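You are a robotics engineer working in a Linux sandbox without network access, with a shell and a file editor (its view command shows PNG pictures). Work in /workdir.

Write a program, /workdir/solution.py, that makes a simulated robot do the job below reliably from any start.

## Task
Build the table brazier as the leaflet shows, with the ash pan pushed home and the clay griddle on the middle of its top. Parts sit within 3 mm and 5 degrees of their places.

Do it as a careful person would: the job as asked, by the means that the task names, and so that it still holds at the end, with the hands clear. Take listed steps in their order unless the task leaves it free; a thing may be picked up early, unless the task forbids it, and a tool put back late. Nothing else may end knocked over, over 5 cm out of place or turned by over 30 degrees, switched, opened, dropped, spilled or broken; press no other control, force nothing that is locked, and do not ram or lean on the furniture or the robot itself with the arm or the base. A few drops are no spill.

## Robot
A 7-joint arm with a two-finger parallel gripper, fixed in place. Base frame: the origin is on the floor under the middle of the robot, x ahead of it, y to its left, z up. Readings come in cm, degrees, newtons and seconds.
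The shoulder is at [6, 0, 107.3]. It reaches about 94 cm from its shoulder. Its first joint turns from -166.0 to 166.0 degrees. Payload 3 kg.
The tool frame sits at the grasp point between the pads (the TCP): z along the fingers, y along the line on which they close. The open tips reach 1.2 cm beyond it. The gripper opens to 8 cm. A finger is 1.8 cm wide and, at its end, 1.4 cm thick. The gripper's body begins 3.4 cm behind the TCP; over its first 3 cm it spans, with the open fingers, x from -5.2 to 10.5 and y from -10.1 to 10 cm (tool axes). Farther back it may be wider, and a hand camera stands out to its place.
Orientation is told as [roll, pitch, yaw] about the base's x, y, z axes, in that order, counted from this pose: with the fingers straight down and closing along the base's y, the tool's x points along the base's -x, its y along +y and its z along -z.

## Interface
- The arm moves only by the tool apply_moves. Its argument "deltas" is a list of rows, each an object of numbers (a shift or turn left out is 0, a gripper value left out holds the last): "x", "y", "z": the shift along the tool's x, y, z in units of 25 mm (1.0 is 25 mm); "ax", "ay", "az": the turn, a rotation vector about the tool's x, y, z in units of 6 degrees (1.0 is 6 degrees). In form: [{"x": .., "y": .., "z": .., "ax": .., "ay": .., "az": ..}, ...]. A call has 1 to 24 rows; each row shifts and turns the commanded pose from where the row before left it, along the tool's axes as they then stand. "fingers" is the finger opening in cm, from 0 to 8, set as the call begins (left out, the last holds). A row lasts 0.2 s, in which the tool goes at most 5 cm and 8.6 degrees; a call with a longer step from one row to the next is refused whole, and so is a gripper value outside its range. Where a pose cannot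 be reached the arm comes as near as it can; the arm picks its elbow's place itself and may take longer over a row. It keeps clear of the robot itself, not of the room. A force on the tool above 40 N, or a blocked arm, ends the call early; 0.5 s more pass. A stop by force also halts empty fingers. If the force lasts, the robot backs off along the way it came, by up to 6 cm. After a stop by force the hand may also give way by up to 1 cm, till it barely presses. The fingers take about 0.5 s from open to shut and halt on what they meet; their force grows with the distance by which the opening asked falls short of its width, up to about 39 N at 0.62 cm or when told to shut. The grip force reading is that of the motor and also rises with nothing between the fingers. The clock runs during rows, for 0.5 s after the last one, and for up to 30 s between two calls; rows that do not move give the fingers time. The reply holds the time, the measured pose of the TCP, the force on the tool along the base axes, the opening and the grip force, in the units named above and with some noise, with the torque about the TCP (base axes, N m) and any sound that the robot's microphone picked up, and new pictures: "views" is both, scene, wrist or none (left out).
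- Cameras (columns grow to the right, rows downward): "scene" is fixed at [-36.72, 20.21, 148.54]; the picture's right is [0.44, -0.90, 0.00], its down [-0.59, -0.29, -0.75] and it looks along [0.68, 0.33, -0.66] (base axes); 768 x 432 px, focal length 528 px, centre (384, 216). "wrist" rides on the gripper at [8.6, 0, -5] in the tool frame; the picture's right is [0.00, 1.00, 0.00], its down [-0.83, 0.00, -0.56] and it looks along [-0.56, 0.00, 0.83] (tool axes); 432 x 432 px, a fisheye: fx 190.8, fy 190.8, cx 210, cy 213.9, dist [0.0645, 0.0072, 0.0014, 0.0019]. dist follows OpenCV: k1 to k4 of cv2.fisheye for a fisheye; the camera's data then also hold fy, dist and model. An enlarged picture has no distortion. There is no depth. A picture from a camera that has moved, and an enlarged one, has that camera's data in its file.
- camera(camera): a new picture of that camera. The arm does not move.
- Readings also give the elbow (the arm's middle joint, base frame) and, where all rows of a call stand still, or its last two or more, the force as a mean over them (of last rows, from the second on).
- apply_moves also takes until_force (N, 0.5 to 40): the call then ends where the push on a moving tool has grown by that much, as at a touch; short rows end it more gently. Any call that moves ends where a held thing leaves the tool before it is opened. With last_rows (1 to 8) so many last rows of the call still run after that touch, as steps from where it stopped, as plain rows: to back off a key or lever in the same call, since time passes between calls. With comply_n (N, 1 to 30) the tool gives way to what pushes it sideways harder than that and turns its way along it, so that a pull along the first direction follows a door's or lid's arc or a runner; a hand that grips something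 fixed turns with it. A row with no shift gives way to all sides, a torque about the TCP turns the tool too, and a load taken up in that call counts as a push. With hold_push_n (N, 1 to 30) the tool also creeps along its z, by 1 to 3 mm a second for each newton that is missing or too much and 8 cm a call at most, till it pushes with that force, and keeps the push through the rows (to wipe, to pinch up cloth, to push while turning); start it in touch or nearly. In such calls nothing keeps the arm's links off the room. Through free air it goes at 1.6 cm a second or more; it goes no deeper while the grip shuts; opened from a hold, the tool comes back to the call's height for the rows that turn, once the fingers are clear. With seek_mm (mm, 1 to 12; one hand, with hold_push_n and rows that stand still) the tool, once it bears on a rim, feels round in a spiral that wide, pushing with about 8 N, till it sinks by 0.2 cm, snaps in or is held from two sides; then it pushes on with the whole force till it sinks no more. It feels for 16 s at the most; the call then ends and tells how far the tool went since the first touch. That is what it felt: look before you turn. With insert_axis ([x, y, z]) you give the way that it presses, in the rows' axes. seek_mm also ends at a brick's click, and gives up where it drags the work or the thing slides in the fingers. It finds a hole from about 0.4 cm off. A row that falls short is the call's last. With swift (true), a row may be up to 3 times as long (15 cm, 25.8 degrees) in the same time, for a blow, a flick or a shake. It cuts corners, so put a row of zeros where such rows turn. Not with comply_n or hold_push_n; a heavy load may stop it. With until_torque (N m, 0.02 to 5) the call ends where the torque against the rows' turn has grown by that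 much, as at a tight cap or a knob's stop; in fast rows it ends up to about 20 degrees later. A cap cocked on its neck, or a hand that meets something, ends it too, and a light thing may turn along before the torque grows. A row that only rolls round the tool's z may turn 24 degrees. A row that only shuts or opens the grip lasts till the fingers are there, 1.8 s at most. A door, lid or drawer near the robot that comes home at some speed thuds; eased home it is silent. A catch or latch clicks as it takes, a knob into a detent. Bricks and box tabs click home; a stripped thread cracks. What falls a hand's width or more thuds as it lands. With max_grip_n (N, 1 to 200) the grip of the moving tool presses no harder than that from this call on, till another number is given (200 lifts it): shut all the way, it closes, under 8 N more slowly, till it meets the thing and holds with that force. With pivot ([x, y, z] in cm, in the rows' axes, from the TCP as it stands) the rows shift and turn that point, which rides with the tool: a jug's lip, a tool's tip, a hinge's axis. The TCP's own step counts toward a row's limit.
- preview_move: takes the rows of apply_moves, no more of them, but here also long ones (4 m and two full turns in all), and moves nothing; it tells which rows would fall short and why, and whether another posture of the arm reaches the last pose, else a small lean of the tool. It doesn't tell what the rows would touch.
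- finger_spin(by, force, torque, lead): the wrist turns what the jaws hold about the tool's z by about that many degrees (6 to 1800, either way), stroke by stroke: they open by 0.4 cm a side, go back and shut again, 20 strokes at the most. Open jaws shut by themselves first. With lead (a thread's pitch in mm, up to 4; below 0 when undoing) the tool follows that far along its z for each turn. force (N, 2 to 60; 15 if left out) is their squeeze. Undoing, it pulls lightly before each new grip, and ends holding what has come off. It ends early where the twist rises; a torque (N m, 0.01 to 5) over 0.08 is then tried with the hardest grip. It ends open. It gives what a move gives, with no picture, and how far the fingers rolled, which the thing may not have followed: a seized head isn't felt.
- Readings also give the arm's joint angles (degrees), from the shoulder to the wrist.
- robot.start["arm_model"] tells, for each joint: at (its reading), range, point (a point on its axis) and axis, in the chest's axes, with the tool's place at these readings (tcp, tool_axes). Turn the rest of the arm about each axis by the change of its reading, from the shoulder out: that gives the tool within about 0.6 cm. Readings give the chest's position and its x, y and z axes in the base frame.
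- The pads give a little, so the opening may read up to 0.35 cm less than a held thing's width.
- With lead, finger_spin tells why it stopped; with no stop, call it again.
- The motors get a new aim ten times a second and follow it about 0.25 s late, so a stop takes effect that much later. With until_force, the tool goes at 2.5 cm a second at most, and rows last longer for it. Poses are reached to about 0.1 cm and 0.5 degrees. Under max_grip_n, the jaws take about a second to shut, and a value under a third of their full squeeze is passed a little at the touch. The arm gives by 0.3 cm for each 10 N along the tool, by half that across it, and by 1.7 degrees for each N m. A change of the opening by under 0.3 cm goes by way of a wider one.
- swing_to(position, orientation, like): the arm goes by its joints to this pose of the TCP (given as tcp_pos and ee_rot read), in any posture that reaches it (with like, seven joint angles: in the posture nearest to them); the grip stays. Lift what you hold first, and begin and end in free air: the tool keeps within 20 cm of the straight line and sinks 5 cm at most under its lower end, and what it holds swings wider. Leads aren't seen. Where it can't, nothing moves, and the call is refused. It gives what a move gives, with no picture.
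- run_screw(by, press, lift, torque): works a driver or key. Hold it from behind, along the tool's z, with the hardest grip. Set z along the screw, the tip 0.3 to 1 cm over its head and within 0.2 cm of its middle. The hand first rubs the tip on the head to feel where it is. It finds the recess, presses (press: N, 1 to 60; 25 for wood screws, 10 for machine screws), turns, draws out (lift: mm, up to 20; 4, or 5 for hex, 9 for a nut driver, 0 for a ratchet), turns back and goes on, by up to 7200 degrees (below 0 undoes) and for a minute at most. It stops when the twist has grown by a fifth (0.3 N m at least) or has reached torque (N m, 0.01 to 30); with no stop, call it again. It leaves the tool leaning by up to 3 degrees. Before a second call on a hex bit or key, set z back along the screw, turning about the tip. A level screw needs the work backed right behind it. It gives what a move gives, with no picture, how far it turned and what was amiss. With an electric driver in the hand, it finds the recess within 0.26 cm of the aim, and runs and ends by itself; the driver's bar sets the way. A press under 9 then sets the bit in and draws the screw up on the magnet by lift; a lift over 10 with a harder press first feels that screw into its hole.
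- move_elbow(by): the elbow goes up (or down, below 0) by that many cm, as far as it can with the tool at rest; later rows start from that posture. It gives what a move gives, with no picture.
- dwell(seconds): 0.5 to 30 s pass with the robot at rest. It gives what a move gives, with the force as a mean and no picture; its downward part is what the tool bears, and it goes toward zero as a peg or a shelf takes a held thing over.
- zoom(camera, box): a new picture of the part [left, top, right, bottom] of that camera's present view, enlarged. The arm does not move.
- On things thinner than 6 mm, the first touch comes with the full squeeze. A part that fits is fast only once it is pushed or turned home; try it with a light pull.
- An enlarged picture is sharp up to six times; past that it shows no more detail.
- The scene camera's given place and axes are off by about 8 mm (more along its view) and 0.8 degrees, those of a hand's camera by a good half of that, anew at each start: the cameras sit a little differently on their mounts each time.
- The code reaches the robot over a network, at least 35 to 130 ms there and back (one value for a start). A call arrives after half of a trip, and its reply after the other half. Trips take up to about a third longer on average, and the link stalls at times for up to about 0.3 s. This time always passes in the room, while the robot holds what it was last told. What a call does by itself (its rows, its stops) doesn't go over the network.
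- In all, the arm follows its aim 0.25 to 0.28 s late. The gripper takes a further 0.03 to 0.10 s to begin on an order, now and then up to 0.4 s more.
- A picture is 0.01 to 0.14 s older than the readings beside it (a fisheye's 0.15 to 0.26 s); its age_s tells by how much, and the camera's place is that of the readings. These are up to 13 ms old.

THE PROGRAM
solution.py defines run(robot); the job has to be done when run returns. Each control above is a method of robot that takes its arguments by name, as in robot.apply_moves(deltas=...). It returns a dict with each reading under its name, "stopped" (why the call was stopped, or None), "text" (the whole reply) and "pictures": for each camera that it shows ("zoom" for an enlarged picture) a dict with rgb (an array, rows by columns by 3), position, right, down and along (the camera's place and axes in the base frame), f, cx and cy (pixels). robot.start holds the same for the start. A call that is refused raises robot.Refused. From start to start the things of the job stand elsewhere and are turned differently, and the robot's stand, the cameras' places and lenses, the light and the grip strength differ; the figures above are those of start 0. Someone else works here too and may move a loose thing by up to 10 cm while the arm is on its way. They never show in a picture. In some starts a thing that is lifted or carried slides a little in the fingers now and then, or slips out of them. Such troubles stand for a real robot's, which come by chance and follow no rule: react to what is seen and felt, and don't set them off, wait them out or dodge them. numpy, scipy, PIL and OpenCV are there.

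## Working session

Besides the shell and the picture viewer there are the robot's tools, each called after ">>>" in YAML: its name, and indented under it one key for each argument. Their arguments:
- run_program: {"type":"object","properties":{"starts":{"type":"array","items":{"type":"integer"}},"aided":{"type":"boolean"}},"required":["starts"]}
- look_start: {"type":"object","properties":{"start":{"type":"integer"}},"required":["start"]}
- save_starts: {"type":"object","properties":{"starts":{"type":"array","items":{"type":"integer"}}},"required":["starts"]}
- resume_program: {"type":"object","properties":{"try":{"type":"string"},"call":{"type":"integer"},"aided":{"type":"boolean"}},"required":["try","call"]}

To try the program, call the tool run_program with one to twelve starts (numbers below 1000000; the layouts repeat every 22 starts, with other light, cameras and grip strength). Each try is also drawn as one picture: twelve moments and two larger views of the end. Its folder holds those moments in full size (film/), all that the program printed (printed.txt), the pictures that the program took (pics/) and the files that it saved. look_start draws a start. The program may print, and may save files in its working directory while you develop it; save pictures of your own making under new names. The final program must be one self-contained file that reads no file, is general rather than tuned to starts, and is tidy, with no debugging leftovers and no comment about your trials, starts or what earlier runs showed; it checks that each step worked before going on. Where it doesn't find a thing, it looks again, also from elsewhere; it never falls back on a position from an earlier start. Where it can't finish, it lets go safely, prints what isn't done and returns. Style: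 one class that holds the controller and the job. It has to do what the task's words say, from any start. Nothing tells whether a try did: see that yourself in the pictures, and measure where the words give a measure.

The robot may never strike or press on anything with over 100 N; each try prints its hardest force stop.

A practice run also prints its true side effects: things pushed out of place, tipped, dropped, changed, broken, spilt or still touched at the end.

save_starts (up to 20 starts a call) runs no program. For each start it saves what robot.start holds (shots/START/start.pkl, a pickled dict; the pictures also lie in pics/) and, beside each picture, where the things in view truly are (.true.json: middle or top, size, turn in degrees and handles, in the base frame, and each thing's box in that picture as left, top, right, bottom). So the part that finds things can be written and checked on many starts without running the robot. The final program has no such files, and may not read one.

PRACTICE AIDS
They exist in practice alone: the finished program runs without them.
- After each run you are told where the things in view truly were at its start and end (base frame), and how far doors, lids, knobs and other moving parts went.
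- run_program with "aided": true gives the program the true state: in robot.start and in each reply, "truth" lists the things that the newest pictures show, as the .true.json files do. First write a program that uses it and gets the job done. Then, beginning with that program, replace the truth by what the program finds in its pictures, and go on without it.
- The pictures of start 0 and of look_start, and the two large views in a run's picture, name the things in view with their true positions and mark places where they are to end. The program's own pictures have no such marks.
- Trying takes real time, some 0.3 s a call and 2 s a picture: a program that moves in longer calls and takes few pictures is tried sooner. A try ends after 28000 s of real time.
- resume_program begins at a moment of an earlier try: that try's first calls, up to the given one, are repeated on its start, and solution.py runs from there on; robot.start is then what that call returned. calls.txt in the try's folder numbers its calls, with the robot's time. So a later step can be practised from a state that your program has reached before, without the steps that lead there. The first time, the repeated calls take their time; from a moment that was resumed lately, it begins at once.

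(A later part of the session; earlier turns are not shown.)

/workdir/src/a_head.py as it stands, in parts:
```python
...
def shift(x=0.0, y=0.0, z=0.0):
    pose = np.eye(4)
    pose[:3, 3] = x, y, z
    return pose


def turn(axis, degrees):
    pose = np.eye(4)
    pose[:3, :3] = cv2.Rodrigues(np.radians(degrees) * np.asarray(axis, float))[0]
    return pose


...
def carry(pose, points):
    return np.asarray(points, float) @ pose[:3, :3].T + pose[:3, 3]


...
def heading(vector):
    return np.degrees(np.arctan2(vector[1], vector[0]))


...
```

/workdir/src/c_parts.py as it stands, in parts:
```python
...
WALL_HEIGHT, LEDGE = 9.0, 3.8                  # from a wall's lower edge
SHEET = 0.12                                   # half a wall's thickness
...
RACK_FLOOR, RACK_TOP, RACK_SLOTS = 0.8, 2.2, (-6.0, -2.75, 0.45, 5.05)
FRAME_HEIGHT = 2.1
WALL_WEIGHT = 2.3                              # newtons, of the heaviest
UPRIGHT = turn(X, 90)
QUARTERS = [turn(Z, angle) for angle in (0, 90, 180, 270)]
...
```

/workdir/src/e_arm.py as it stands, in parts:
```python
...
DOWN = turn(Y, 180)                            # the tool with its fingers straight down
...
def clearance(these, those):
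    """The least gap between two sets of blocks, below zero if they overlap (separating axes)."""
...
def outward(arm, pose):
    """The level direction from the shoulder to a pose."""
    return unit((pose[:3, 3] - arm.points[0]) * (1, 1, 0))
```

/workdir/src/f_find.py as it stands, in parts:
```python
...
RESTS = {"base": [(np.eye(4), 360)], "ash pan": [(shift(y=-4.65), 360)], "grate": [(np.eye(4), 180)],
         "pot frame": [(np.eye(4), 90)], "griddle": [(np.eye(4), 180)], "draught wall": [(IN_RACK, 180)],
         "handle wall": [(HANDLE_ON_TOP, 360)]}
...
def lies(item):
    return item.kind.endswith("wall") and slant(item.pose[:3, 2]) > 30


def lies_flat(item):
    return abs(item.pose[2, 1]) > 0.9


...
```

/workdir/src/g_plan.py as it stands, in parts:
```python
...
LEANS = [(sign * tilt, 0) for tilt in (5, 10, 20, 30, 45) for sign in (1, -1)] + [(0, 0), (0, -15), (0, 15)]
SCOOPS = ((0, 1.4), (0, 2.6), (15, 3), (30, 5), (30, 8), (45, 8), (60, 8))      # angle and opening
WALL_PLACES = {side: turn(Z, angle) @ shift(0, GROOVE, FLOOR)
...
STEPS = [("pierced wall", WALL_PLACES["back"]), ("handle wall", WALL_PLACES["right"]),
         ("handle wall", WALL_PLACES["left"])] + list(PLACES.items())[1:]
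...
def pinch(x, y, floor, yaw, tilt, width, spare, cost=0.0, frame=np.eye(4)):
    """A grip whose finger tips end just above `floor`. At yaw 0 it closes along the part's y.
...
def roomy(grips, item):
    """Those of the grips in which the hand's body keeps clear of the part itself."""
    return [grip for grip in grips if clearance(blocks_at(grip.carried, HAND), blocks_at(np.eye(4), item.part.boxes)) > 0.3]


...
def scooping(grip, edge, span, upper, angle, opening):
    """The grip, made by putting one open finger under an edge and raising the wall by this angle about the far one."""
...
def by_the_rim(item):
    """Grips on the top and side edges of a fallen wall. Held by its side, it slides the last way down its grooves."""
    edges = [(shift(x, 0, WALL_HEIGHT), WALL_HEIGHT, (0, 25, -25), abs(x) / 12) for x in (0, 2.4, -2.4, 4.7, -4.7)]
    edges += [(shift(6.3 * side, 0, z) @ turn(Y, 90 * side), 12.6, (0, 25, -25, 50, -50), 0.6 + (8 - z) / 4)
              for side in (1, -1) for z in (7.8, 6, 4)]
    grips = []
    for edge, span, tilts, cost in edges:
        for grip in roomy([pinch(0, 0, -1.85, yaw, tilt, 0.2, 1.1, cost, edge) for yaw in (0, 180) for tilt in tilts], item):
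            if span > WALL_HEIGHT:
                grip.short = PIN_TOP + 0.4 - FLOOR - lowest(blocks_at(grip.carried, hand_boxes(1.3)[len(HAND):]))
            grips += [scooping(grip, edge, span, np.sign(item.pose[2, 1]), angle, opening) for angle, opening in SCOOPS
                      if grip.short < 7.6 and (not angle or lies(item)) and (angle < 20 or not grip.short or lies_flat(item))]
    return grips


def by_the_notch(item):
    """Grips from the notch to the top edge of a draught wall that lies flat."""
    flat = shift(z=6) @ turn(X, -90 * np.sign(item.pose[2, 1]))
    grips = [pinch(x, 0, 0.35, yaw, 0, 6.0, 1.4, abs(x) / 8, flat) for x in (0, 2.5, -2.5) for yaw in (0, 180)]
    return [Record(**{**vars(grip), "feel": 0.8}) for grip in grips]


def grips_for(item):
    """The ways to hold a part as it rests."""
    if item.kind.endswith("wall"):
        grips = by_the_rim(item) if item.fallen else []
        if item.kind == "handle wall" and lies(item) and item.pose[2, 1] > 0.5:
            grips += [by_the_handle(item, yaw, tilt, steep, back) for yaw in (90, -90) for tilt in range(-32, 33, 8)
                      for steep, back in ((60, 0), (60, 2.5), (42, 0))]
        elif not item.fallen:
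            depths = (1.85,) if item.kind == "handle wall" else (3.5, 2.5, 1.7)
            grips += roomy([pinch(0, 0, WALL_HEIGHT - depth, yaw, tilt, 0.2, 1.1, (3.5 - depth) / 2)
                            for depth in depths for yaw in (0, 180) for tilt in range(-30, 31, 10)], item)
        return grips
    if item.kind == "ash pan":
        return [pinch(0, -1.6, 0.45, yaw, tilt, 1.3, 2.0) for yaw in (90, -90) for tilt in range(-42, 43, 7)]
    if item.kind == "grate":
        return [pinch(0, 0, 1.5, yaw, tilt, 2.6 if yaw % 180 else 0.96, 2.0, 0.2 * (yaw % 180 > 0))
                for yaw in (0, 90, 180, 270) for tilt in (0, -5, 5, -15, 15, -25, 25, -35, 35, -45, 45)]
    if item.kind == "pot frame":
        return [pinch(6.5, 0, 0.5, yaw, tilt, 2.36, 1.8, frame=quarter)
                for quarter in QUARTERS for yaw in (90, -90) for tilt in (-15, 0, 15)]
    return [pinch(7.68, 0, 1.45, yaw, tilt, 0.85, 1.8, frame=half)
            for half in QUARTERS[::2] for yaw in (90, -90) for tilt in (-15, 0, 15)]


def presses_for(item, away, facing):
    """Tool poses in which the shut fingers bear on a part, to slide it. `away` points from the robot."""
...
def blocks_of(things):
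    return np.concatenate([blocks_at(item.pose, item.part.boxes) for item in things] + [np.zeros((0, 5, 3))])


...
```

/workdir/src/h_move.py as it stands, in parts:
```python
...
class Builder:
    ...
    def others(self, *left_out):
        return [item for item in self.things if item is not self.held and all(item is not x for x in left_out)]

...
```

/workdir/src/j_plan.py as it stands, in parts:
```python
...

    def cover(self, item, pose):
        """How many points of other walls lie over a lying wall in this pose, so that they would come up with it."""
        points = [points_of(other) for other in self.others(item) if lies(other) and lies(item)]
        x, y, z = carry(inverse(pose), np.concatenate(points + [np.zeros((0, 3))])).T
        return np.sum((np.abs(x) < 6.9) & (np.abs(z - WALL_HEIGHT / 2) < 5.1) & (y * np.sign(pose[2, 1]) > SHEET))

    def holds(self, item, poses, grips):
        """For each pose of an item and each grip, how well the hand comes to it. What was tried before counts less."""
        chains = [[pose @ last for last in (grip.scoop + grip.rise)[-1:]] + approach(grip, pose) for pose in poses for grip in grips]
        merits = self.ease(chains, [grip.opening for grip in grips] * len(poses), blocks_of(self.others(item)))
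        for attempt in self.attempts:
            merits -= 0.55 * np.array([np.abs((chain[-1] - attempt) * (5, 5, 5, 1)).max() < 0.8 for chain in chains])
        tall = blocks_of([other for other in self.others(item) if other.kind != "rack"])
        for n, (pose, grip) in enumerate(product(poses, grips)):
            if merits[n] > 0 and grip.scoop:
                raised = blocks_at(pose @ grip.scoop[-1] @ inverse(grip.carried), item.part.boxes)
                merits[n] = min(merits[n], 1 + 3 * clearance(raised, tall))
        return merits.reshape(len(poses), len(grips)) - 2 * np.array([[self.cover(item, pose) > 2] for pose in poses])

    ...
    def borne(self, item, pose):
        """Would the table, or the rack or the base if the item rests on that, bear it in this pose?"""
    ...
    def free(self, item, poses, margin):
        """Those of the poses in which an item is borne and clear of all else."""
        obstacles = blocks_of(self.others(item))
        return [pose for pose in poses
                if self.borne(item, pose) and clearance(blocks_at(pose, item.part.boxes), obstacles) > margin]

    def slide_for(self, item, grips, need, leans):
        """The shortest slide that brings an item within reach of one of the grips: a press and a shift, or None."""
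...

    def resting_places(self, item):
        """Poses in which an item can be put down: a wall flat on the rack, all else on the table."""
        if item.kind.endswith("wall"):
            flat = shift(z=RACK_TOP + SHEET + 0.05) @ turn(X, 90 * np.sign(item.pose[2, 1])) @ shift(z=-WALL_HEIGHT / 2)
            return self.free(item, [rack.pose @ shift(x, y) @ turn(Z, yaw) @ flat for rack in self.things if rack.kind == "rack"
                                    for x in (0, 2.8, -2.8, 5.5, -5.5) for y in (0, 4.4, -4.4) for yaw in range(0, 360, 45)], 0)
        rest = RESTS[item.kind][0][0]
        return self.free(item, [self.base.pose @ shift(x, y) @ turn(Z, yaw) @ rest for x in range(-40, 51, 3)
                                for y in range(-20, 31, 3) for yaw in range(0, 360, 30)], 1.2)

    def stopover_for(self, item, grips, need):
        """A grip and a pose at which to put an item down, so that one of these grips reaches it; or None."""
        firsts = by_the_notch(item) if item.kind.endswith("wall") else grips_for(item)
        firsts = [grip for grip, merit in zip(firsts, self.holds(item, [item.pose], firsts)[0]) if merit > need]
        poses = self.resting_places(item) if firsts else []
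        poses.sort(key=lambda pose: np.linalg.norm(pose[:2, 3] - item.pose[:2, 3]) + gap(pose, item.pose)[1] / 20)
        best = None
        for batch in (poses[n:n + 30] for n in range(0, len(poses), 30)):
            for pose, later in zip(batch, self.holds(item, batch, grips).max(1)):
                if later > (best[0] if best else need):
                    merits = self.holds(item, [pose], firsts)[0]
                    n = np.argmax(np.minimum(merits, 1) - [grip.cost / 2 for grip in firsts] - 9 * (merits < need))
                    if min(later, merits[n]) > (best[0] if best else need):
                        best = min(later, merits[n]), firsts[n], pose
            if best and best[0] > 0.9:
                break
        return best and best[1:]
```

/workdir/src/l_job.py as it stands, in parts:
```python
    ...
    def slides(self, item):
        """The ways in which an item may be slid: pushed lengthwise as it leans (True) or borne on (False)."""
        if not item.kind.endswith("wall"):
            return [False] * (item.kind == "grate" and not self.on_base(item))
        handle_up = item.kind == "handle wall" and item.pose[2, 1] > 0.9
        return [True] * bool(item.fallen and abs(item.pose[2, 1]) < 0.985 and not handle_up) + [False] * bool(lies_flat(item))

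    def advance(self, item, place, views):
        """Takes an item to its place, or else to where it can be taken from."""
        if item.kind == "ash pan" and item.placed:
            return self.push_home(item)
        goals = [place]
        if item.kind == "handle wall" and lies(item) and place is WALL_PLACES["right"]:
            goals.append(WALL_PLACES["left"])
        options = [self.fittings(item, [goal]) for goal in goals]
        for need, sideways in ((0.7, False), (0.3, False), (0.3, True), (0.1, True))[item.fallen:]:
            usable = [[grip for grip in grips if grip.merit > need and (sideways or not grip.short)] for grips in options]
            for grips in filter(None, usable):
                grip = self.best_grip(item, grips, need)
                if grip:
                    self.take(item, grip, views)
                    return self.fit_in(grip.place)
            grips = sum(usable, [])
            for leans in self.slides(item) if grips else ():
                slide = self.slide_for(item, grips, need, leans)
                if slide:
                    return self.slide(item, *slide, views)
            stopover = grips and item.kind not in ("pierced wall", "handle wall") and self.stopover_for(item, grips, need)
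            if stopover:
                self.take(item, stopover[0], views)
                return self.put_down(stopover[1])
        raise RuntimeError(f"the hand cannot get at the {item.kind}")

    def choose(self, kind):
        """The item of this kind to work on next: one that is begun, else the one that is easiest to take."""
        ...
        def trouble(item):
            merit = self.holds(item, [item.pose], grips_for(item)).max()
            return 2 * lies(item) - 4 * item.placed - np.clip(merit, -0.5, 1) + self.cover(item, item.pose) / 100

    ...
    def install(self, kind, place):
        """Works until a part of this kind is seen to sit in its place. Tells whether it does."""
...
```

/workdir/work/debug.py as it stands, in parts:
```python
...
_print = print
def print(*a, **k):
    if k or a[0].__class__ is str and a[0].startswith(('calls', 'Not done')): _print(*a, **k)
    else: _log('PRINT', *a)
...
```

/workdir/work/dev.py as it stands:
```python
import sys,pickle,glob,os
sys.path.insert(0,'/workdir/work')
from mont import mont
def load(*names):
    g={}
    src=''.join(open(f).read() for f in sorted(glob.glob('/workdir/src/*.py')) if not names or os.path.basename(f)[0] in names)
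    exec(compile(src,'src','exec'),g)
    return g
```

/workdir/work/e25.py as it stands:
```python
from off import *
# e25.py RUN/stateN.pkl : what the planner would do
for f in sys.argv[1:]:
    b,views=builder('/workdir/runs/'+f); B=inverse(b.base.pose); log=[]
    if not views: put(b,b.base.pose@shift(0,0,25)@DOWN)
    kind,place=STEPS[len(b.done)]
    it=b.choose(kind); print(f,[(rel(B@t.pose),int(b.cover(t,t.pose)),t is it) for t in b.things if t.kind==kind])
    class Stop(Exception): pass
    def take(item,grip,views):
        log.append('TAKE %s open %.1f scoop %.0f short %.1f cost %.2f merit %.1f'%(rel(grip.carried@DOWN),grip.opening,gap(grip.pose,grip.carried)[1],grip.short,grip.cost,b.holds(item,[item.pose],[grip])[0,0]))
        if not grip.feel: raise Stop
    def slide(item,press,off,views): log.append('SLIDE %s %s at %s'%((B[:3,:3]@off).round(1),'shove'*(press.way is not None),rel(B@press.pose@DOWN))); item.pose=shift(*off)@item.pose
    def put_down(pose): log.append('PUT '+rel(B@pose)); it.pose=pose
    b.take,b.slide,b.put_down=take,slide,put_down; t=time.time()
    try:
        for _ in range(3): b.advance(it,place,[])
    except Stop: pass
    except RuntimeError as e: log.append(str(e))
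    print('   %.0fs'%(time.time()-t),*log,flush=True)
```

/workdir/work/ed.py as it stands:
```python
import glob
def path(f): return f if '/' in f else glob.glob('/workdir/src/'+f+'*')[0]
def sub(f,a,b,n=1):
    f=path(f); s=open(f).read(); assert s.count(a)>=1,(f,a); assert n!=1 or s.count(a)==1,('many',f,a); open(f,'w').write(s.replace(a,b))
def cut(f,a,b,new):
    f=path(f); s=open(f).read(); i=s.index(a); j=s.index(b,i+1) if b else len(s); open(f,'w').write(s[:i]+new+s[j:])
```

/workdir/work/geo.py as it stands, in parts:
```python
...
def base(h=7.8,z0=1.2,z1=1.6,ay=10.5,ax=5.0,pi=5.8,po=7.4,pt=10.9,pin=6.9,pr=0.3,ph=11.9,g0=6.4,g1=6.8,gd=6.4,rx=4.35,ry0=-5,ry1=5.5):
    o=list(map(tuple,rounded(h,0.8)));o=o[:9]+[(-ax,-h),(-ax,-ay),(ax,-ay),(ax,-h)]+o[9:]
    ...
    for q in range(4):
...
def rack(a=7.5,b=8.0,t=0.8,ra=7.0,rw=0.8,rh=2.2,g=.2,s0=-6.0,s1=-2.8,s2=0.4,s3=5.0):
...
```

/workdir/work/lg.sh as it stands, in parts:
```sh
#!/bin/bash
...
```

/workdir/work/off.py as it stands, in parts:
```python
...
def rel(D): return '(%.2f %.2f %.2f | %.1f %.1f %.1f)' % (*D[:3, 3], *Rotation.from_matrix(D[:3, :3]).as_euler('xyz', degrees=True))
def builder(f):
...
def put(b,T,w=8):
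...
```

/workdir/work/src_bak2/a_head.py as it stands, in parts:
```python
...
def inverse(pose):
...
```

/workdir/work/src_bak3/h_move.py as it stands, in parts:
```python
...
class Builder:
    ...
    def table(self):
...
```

```bash
cd /workdir/work; cp -r ../src src_bak9; python3 - <<'P'
from ed import *
sub('g',"SCOOPS = ((0, 1.4), (0, 2.6), (15, 3), (30, 5), (30, 8), (45, 8), (60, 8))      # angle and opening","SCOOPS = ((0, 1.4), (0, 2.6), (15, 3), (30, 5))      # angle and opening")
cut('g','def by_the_notch','def grips_for','''def by_the_notch(item):
    """Grips from straight above on a lying draught wall, from its notch to its top edge."""
    grips = []
    for x, yaw in product((0, 2.5, -2.5), (90, -90)):
        ends = carry(item.pose, ((x, 0, 3), (x, 0, WALL_HEIGHT)))
        level = shift(*ends.mean(0)[:2], ends[:, 2].min()) @ turn(Z, heading(ends[1] - ends[0]))
        grips.append(pinch(0, 0, 0.35, yaw, 0, 6.0, 1.4, abs(x) / 8, inverse(item.pose) @ level))
        grips[-1].feel = 0.8
    return grips


def by_the_ledge(item):
    """Grips on the ledge of a wall that lies on its handle."""
    ledge = shift(z=LEDGE - SHEET) @ UPRIGHT
    return roomy([pinch(x, 0, 0.35, yaw, tilt, 0.2, 2.0, abs(x) / 8, ledge)
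                  for x in (0, 2, -2) for yaw in (0, 180) for tilt in (0, 25, -25)], item)


def lifts_for(item):
    """The ways to hold a part that is to be put down again, to be taken anew."""
    if not item.kind.endswith("wall"):
        return grips_for(item)
    if item.kind == "handle wall" and item.pose[2, 1] < -0.5:
        return by_the_ledge(item)
    return by_the_notch(item) if item.kind == "draught wall" and lies_flat(item) else []


''')
cut('j','    def cover','    def holds','')
sub('j',"        return merits.reshape(len(poses), len(grips)) - 2 * np.array([[self.cover(item, pose) > 2] for pose in poses])","        return merits.reshape(len(poses), len(grips))")
sub('l',"return 2 * lies(item) - 4 * item.placed - np.clip(merit, -0.5, 1) + self.cover(item, item.pose) / 100","return 2 * lies(item) - 4 * item.placed - np.clip(merit, -0.5, 1)")
cut('j','    def resting_places','        rest = RESTS','''    def resting_places(self, item):
        """Poses in which an item can be put down: a wall on its side, leaning between two of the rack's ribs; all else on the table."""
        if item.kind.endswith("wall"):
            face = -np.sign(item.pose[2, 1])
            leanings = [half @ shift(y=-0.38 * face) @ turn(X, -28 * face) @ turn(Y, -90 * side) @ shift(6.3 * side, 0, -WALL_HEIGHT / 2)
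                        for half in QUARTERS[::2] for side in (1, -1)]
            return self.free(item, [rack.pose @ shift(x, y, RACK_FLOOR + 0.2) @ leaning for rack in self.things if rack.kind == "rack"
                                    for x in (0, 2.5, -2.5, 5, -5) for y in RACK_GAPS for leaning in leanings], 0)
''')
sub('j','''        firsts = by_the_notch(item) if item.kind.endswith("wall") else grips_for(item)
        firsts = [grip''','''        firsts = lifts_for(item)
        firsts = [grip''')
sub('c',"FRAME_HEIGHT = 2.1","RACK_GAPS = (-4.38, -1.15)                     # the narrow ones between its slots\nFRAME_HEIGHT = 2.1")
sub('l','''            stopover = grips and item.kind not in ("pierced wall", "handle wall") and self.stopover_for(item, grips, need)
            if stopover:
                self.take(item, stopover[0], views)
                return self.put_down(stopover[1])
''','''            stopover = grips and self.stopover_for(item, grips, need)
            if stopover:
                self.take(item, stopover[0], views)
                return self.put_down(stopover[1])
        for leans in self.slides(item) if lifts_for(item) else ():
            slide = self.slide_for(item, lifts_for(item), 0.5, leans)
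            if slide:
                return self.slide(item, *slide, views)
''')
P
sed -i 's/int(b.cover(t,t.pose)),//; s/if not grip.feel: raise Stop/if hasattr(grip,"place"): raise Stop/' e25.py; sed -i 's/it.pose=pose$/it.pose=pose; it.fallen=True/' e25.py
ls /workdir/runs/046_start400 /workdir/runs/046_start408 /workdir/runs/051_start301 | grep -E 'state|:' | tr '\n' ' '; timeout 550 python3 e25.py 046_start400/state111.pkl 046_start408/state107.pkl 051_start301/state125.pkl 051_start301/state154.pkl
```

```text
/workdir/runs/046_start400: state105.pkl state111.pkl state125.pkl state146.pkl state152.pkl state172.pkl state178.pkl state198.pkl state20.pkl state204.pkl state224.pkl state230.pkl state250.pkl state256.pkl state276.pkl state280.pkl state300.pkl state304.pkl state324.pkl state328.pkl state348.pkl state352.pkl state366.pkl state386.pkl state390.pkl state44.pkl state47.pkl state81.pkl state87.pkl state90.pkl /workdir/runs/046_start408: state101.pkl state107.pkl state122.pkl state143.pkl state149.pkl state170.pkl state176.pkl state197.pkl state20.pkl state203.pkl state223.pkl state229.pkl state250.pkl state257.pkl state277.pkl state283.pkl state303.pkl state309.pkl state329.pkl state335.pkl state355.pkl state361.pkl state381.pkl state387.pkl state44.pkl state47.pkl state73.pkl state76.pkl state87.pkl /workdir/runs/051_start301: state102.pkl state106.pkl state119.pkl state125.pkl state139.pkl state154.pkl state169.pkl state183.pkl state198.pkl state20.pkl state213.pkl state220.pkl state227.pkl state234.pkl state241.pkl state248.pkl state255.pkl state45.pkl state48.pkl state72.pkl state75.pkl 046_start400/state111.pkl [('(9.52 16.47 0.09 | -75.2 0.9 117.5)', True)]
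   6s the hand cannot get at the handle wall
046_start408/state107.pkl [('(10.87 14.71 0.03 | -74.9 -0.1 78.3)', True)]
   3s TAKE (-2.00 -1.50 3.68 | -90.0 0.0 180.0) open 2.2 scoop 0 short 0.0 cost 0.25 merit 0.6 PUT (19.07 -11.56 6.62 | -90.0 -62.0 -86.2) TAKE (0.13 -0.00 8.57 | 0.0 -25.0 180.0) open 3.0 scoop 15 short 0.0 cost 0.54 merit 1.5
051_start301/state125.pkl [('(17.05 -4.14 3.64 | 111.8 -0.1 173.5)', True)]
   26s SLIDE [ 4.   6.9 -0. ]  at (17.10 2.38 2.93 | 0.0 -0.0 165.0) TAKE (0.00 0.36 5.86 | -111.8 -0.0 -0.1) open 7.4 scoop 0 short 0.0 cost 0.00 merit 1.2 PUT (18.13 -10.51 6.62 | 90.0 62.0 83.6) TAKE (-0.13 0.00 8.57 | 0.0 -25.0 0.0) open 2.6 scoop 0 short 0.0 cost 0.42 merit 1.1
051_start301/state154.pkl [('(17.95 -0.83 1.25 | 96.9 0.0 173.5)', True)]
   23s SLIDE [ 2.   3.5 -0. ]  at (18.20 6.04 1.88 | -0.0 0.0 45.0) TAKE (-0.00 1.13 5.86 | -96.9 -0.0 0.0) open 7.4 scoop 0 short 0.0 cost 0.00 merit 1.1 PUT (18.13 -10.51 6.62 | 90.0 62.0 83.6) TAKE (-0.13 0.00 8.57 | 0.0 -25.0 0.0) open 2.6 scoop 0 short 0.0 cost 0.42 merit 1.1
```

```bash
cd /workdir/work; python3 - <<'P'
from ed import *
sub('g','''            grips += [scooping(grip, edge, span, np.sign(item.pose[2, 1]), angle, opening) for angle, opening in SCOOPS
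                      if grip.short < 7.6 and (not angle or lies(item)) and (angle < 20 or not grip.short or lies_flat(item))]''','''            hinged = lies(item) and abs((item.pose @ edge)[2, 0]) < 0.4
            grips += [scooping(grip, edge, span, np.sign(item.pose[2, 1]), angle, opening) for angle, opening in SCOOPS
                      if grip.short < 7.6 and (hinged or not angle)]''')
P
cat > e31.py <<'P'
from off import *
b,_=builder('/workdir/runs/046_start400/state111.pkl'); put(b,b.base.pose@shift(0,0,25)@DOWN); B=inverse(b.base.pose)
it=b.choose('handle wall'); print([(t.kind,rel(B@t.pose)) for t in b.things])
L=lifts_for(it); print(len(L), b.holds(it,[it.pose],L).round(1))
pr=presses_for(it,outward(b.arm,it.pose),heading(b.base.pose[:3,0])); m=b.holds(it,[np.eye(4)],pr)[0]; print(len(pr),np.sort(m)[-5:])
print(clearance(blocks_of([it]),blocks_of(b.others(it))))
for d in ((4,0),(8,0),(12,0),(4,-2),(8,-4),(12,-4)):
    p=shift(*b.base.pose[:3,:3]@(*d,0))@it.pose; print(d,b.borne(it,p),len(b.free(it,[p],0.3)),b.holds(it,[p],L).max().round(1))
P
python3 e31.py
```

```text
[('base', '(0.00 0.00 0.00 | 0.0 0.0 -0.0)'), ('leaflet', '(2.98 20.34 0.56 | 60.3 0.0 0.2)'), ('pot frame', '(-22.45 11.93 0.03 | -0.0 0.0 0.2)'), ('griddle', '(-20.38 -6.52 0.03 | 0.0 -0.0 -159.9)'), ('draught wall', '(19.55 -11.47 0.83 | -0.7 0.0 0.1)'), ('rack', '(19.51 -5.45 0.03 | -0.0 0.0 0.4)'), ('grate', '(32.46 12.54 0.03 | -0.0 0.0 0.2)'), ('ash pan', '(35.00 -8.91 0.03 | -0.0 0.0 1.0)'), ('handle wall', '(9.52 16.47 0.09 | -75.2 0.9 117.5)')]
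18 [[-0.2 -3.1 -0.8 -1.7 -0.8 -3.5 -1.7 -4.7 -0.  -2.9 -0.  -5.   0.2 -1.6
  -2.2 -0.2 -2.2 -2.2]]
120 [0.13262354 0.13451658 0.24184094 0.24184094 0.2605104 ]
-0.48163749670746014
(4, 0) True 0 0.0
(8, 0) True 0 1.0
(12, 0) True 0 1.3
(4, -2) True 0 0.1
(8, -4) True 1 0.2
(12, -4) True 1 1.3
```

```bash
cd /workdir/work; python3 - <<'P'
from ed import *
sub('l','''        for leans in self.slides(item) if lifts_for(item) else ():
            slide = self.slide_for(item, lifts_for(item), 0.5, leans)
''','''        for need, leans in product((0.5, 0.1), self.slides(item)):
            slide = lifts_for(item) and self.slide_for(item, lifts_for(item), need, leans)
''')
P
cat > xone.py <<'P'
def EXPERIMENT(b):
    _print('installed', b.install(*STEPS[len(b.done)]))
P
python3 make.py 046_start408:107 xone.py
```

```text
2187 lines
```

>>> resume_program:
  try: "046_start408"
  call: 107
  aided: true

```text
start 408: the program ran to its end; ended at 351 s after 56 calls; force stops 0; side effects: none; picture: runs/054_start408/film.png
truly, at the start (base frame, cm): pierced wall middle [42.0, 34.8, 79.3], turned 4.0 degrees; handle wall middle [41.6, 54.6, 75.5], turned -169.0 degrees; handle wall middle [41.5, 42.6, 79.3], turned 4.0 degrees; draught wall middle [42.2, 31.5, 79.3], turned 4.0 degrees; ash pan middle [58.8, 38.5, 75.7], turned -25.0 degrees; fire grate middle [58.0, 60.4, 75.5], turned 84.0 degrees; pot frame middle [0.0, 56.8, 75.0], turned -5.0 degrees; clay griddle middle [2.5, 34.5, 75.5], turned 110.0 degrees; brazier base middle [23.5, 44.1, 79.9], turned 0.0 degrees; wall rack middle [41.8, 37.6, 75.1], turned 4.0 degrees
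truly, at the end (base frame, cm): pierced wall middle [23.6, 52.0, 80.3], turned 0.0 degrees; handle wall middle [16.7, 45.4, 80.3], turned 90.0 degrees; handle wall middle [30.3, 45.4, 80.3], turned -90.0 degrees; draught wall middle [42.2, 31.3, 79.3], turned 4.0 degrees; ash pan middle [58.8, 38.5, 75.7], turned -25.0 degrees; fire grate middle [58.0, 60.4, 75.5], turned 84.0 degrees; pot frame middle [0.0, 56.8, 75.0], turned -5.0 degrees; clay griddle middle [2.5, 34.5, 75.5], turned 110.0 degrees; brazier base middle [23.5, 44.1, 79.9], turned 0.0 degrees; wall rack middle [41.8, 37.5, 75.1], turned 4.0 degrees; brazier leaflet middle [25.3, 76.9, 87.3], turned 0.0 degrees; ring bracket middle [-21.1, 47.6, 75.7], turned 4.0 degrees; hinge fork middle [-20.7, 37.5, 76.8], turned 0.0 degrees
installed True
calls 163 t 350.9 real 144 cpu 27
```

```bash
cd /workdir/work; ./lg.sh 054 '' 70 175 | grep -v BASE
```

```text
INSTALL handle wall call 108 cpu 1
ROUND call 108
 #109 t221.0 21 (5.71 15.89 14.05 | 0.1 -5.2 -21.4) F [-0.4, -0.3, 0.2] w 1.54 0.1 
 #112 t226.1 17 (6.19 17.84 13.85 | -0.0 10.2 98.6) F [0.9, -0.6, -0.2] w 1.54 0.0 
REMEASURE handle wall True (10.85 14.73 0.11 | -75.1 -0.1 78.2) change (0.02 -0.08 0.04 | -0.2 0.1 -0.1) err [0. 0.1 0.1] tilt 75/76 d001_re_handle_wall
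TAKE handle wall (-2.00 -1.50 3.68 | -90.0 0.0 180.0) open 2.2 scoop 0 short 0.0
 #115 t239.5 23 {fingers: 2.2} (7.30 13.38 8.41 | -14.9 0.1 -101.7) F [-0.9, 0.5, 0.4] w 2.19 0.1 
REMEASURE handle wall True (10.86 14.73 0.11 | -75.2 -0.0 78.2) change (-0.00 -0.00 -0.01 | -0.1 0.0 0.1) err [0. 0.1 0.1] tilt 75/76 d002_re_handle_wall
 #118 t242.7 3 {uf: 6} (7.30 13.30 5.03 | -14.9 0.1 -101.8) F [0.2, -1.5, -0.6] w 2.19 0.0
 #119 t244.7 7 {uf: 5} (7.41 13.32 2.53 | -14.9 0.1 -101.8) F [0.9, -0.3, -0.5] w 2.19 0.1 
 #120 t246.5 4 {fingers: 0.0} (7.41 13.32 2.55 | -14.8 0.1 -101.7) F [-0.44, 0.26, -0.12] w 0.28 24.1
 #121 t248.5 7 {uf: 15} @(10.86 14.76 3.01 | -75.0 -0.0 78.3) F [0.1, 0.4, -2.8] w 0.28 24.1 
 #122 t249.7 3 (7.35 13.35 5.46 | -14.9 0.1 -101.8) F [-0.14, 0.12, -2.38] w 0.28 23.6
SIGHT handle wall base (0.00 0.00 0.00 | 0.0 0.0 0.0) item (10.86 14.75 2.98 | -75.1 0.1 78.3) from grip (-0.01 -0.02 0.07 | 0.0 -0.2 0.0) [1.00/173] err [ 0. 0.1 -0. ] tilt 7
 #124 t257.4 24 (14.85 0.88 17.66 | -9.4 35.6 157.3) F [0.5, 0.1, -3.3] w 0.28 23.6 
 #125 t261.4 17 (22.64 -9.01 8.71 | 0.3 62.3 94.1) F [-0.3, 0.3, -3.1] w 0.28 23.8 
 #126 t263.4 7 {uf: 6} @(19.03 -11.61 7.11 | -90.3 -62.0 -85.9) F [-0.3, 0.8, -1.4] w 0.28 23.7 
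 #127 t265.7 10 {uf: 4} @(19.11 -11.61 6.52 | -90.1 -62.0 -86.0) F [-0.1, -0.6, -0.3] w 0.28 24.1 STOP 9
 #128 t267.1 3 {fingers: 2.2} (22.55 -9.08 5.40 | -0.0 62.2 93.9) F [-0.23, -0.18, -0.03] w 2.17 0.0
 #129 t270.0 5 {uf: 10} (22.47 -8.41 10.81 | 0.1 62.2 93.9) F [-0.4, -0.6, 0.1] w 2.17 0.0
ROUND call 129
 #130 t275.4 21 (23.04 -10.56 19.55 | 0.1 -5.2 -50.1) F [-0.1, 0.5, 0.7] w 2.17 0.2 
 #133 t279.7 13 (25.39 -9.94 19.41 | -0.0 10.2 39.6) F [0.2, 0.4, 0.2] w 2.17 0.2 
REMEASURE handle wall True (19.16 -11.76 6.19 | -90.0 -57.2 -86.0) change (-0.28 0.38 0.07 | 0.1 -0.1 4.8) err [ 0.1 0.1 -0. ] tilt 90/90 d004_re_handle_wall
TAKE handle wall (2.53 -0.00 8.57 | 0.0 -25.0 180.0) open 2.6 scoop 0 short 0.0
 #136 t290.0 11 {fingers: 2.6} (30.06 -12.93 12.76 | 56.6 49.4 53.4) F [0.2, 0.0, 0.3] w 2.59 0.0 
REMEASURE handle wall True (19.16 -11.76 6.20 | -90.1 -57.2 -86.0) change (0.00 -0.00 -0.00 | -0.0 0.0 -0.0) err [ 0.1 0.1 -0. ] tilt 90/90 d005_re_handle_wall
 #139 t293.3 3 {uf: 6} (29.98 -12.94 9.05 | 56.6 49.5 52.9) F [0.3, -0.4, 0.9] w 2.59 0.2
 #140 t295.1 6 {uf: 5} (27.67 -12.65 8.36 | 56.6 49.5 52.9) F [0.3, 0.5, 0.7] w 2.59 0.1
 #141 t296.7 4 {fingers: 0.0} (27.69 -12.65 8.36 | 56.5 49.5 52.8) F [0.24, 0.1, 0.21] w 0.21 24.3
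 #142 t298.5 6 {uf: 15} @(19.20 -11.78 9.15 | -90.2 -57.1 -85.9) F [0.4, 0.6, -2.7] w 0.21 24.1
 #143 t299.7 3 (27.75 -12.66 11.27 | 56.6 49.5 53.0) F [0.22, -0.11, -2.26] w 0.21 23.9
SIGHT handle wall base (0.00 0.00 0.00 | 0.0 0.0 0.0) item (19.07 -11.57 8.83 | -91.2 -56.9 -84.6) from grip (-0.50 -0.00 0.22 | 0.0 1.0 -0.1) [0.87/148] err [-0.1 0.4 -0.3] t
 #145 t307.5 24 (11.97 -1.88 26.68 | 25.9 16.4 128.4) F [0.6, 0.1, -2.5] w 0.21 24.2 
 #146 t312.9 24 (-5.77 2.86 26.72 | 0.7 -24.9 -96.6) F [-0.1, 0.1, -2.4] w 0.21 24.2 
 #147 t314.3 4 (-6.64 2.96 20.82 | -0.1 -26.0 -90.1) F [-0.3, -0.9, -2.2] w 0.21 24.3
SIGHT handle wall base (-0.04 0.00 0.01 | 0.0 0.0 0.2) item (-6.62 0.26 12.34 | 0.2 1.0 89.6) from grip (-0.14 -0.01 -0.06 | 0.1 -0.1 -0.1) [0.74/154, 0.76/154, 0.77/186] err 
 #151 t323.1 3 {uf: 6} @(-6.61 0.02 11.29 | 0.1 -0.1 90.2) F [1.1, 0.1, -2.8] w 0.21 23.9
 #152 t326.5 14 {uf: 3} @(-6.59 -0.02 10.14 | 0.1 -0.1 90.2) F [0.5, -0.2, -2.1] w 0.21 24.0 
 #153 t328.3 6 {uf: 4} @(-6.61 -0.02 9.29 | 0.1 -0.1 90.2) F [-0.2, 0.6, -2.7] w 0.21 23.4
 #154 t332.4 18 {uf: 6} @(-6.64 -0.05 3.33 | 0.1 -0.1 90.2) F [-0.3, 0.5, -2.9] w 0.21 24.1 STOP 17
 #155 t333.8 4 {comply_n: 1.5} (-6.62 2.48 11.84 | 0.0 -24.8 -89.9) F [-0.1, 2.43, -2.6] w 0.21 23.8
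 #156 t335.0 3 {uf: 6} @(-6.62 -0.09 2.17 | 0.1 0.0 90.2) F [0.2, 0.7, -2.6] w 0.21 23.6
 #157 t336.9 9 {uf: 4} @(-6.66 -0.03 1.91 | 0.1 -0.2 90.2) F [-0.3, 0.4, -2.1] w 0.21 24.0 STOP 7
 #158 t338.3 3 {fingers: 1.3} (-6.63 2.35 10.42 | 0.0 -25.0 -89.9) F [0.15, 0.26, -0.5] w 1.32 0.1
 #159 t341.2 5 {uf: 10} (-6.62 2.69 15.98 | 0.0 -25.0 -89.9) F [0.7, -0.5, 1.2] w 1.32 0.0
ROUND call 159
 #160 t346.9 24 (-7.43 0.83 16.90 | -6.9 11.5 84.3) F [0.9, 0.8, 1.2] w 1.32 0.0 
 #161 t350.1 13 (-7.71 0.23 19.49 | -0.1 -5.1 -13.2) F [0.9, 0.5, 0.0] w 1.32 0.0 
REMEASURE handle wall True (-6.72 -0.02 2.05 | -0.4 -0.2 90.0) change (-0.02 0.12 0.25 | -0.4 -0.2 0.0) err [-0.1 0.1 0.2] tilt 0/0 d008_re_handle_wall
```

```bash
cd /workdir/work; python3 make.py 051_start301:125 xone.py
```

```text
2187 lines
```

>>> resume_program:
  try: "051_start301"
  call: 125
  aided: true

```text
start 301: the program ran to its end; ended at 765 s after 199 calls; force stops 0; side effects: br mouth on the floor; picture: runs/055_start301/film.png
truly, at the start (base frame, cm): pierced wall middle [58.3, 7.0, 79.3], turned -52.0 degrees; handle wall middle [60.9, 9.0, 79.3], turned -52.0 degrees; handle wall middle [76.1, 12.3, 75.5], turned -45.0 degrees; draught wall middle [55.7, 5.0, 79.3], turned -52.0 degrees; ash pan middle [72.2, -6.4, 75.7], turned -41.0 degrees; fire grate middle [91.9, 16.7, 75.5], turned -114.0 degrees; pot frame middle [44.9, 50.6, 75.0], turned -45.0 degrees; clay griddle middle [33.3, 35.6, 75.5], turned -25.0 degrees; hinge fork middle [15.4, 51.8, 76.8], turned -45.0 degrees; ring bracket middle [22.3, 59.2, 75.7], turned -41.0 degrees; brazier base middle [51.4, 25.2, 79.9], turned -45.0 degrees; column sleeve middle [9.5, 59.0, 77.7], turned -45.0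 degrees
truly, at the end (base frame, cm): pierced wall middle [57.0, 30.8, 80.3], turned -45.0 degrees; handle wall middle [57.2, 21.3, 80.3], turned -135.0 degrees; handle wall middle [47.6, 31.0, 80.3], turned 45.0 degrees; draught wall middle [34.7, -9.5, 0.1], turned 25.0 degrees; ash pan middle [72.2, -6.4, 75.7], turned -41.0 degrees; fire grate middle [91.9, 16.7, 75.5], turned -114.0 degrees; pot frame middle [44.9, 50.6, 75.0], turned -45.0 degrees; wall rack middle [60.3, 8.7, 75.1], turned -51.0 degrees; brazier base middle [51.4, 25.2, 79.9], turned -45.0 degrees
installed False
calls 324 t 765.1 real 380 cpu 148
```

```bash
cd /workdir/work; python3 make.py 046_start400:111 xone.py
```

```text
2187 lines
```

>>> resume_program:
  try: "046_start400"
  call: 111
  aided: true

```text
start 400: the program ran to its end; ended at 517 s after 97 calls; force stops 0; side effects: none; picture: runs/056_start400/film.png
truly, at the start (base frame, cm): pierced wall middle [43.0, 37.2, 79.3], turned 0.0 degrees; handle wall middle [31.1, 58.2, 75.5], turned -168.0 degrees; handle wall middle [42.8, 29.0, 75.8], turned 38.0 degrees; draught wall middle [43.0, 33.9, 79.3], turned 0.0 degrees; ash pan middle [58.5, 41.1, 75.7], turned 0.0 degrees; fire grate middle [56.0, 58.0, 75.5], turned 0.0 degrees; pot frame middle [1.0, 57.5, 75.0], turned 0.0 degrees; clay griddle middle [3.0, 39.0, 75.5], turned 20.0 degrees; wall rack middle [43.0, 40.0, 75.1], turned 0.0 degrees; brazier base middle [23.5, 44.1, 79.9], turned 0.0 degrees
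truly, at the end (base frame, cm): pierced wall middle [23.5, 52.0, 80.3], turned -1.0 degrees; handle wall middle [16.7, 45.5, 80.3], turned 90.0 degrees; handle wall middle [30.2, 45.3, 80.3], turned -90.0 degrees; draught wall middle [43.0, 33.8, 79.3], turned 1.0 degrees; ash pan middle [58.5, 41.1, 75.7], turned 0.0 degrees; fire grate middle [56.0, 58.0, 75.5], turned 0.0 degrees; pot frame middle [1.0, 57.5, 75.0], turned 0.0 degrees; clay griddle middle [3.0, 39.0, 75.5], turned 20.0 degrees; brazier base middle [23.5, 44.1, 79.9], turned 0.0 degrees; wall rack middle [42.9, 40.0, 75.1], turned 1.0 degrees; brazier leaflet middle [26.5, 76.9, 87.3], turned 0.0 degrees; ring bracket middle [-21.1, 47.6, 75.7], turned 4.0 degrees; hinge fork middle [-20.7, 37.5, 76.8], turned 0.0 degrees
installed True
calls 208 t 517.0 real 227 cpu 69
```

```bash
cd /workdir/work; ./sm.sh 055 056
```

```text
== 055_start301 calls 324 t 765.1 real 380 cpu 148
| draug@126 slide T <155 glide the draught wall slipped out of the fingers> T s <182 glide the draught wall slipped out of the fingers> route-0.7 T s route-0.7 T s route-0.7 lost <248 locate the draught wall is not where it was> T s !276 !277 lost lost lost <288 locate the draught wall is not where it was> spot['draught wall'] spot['draught wall'] spot['draught wall']
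== 056_start400 calls 208 t 517.0 real 227 cpu 69
| handl@112 slide T s T s T s s
```

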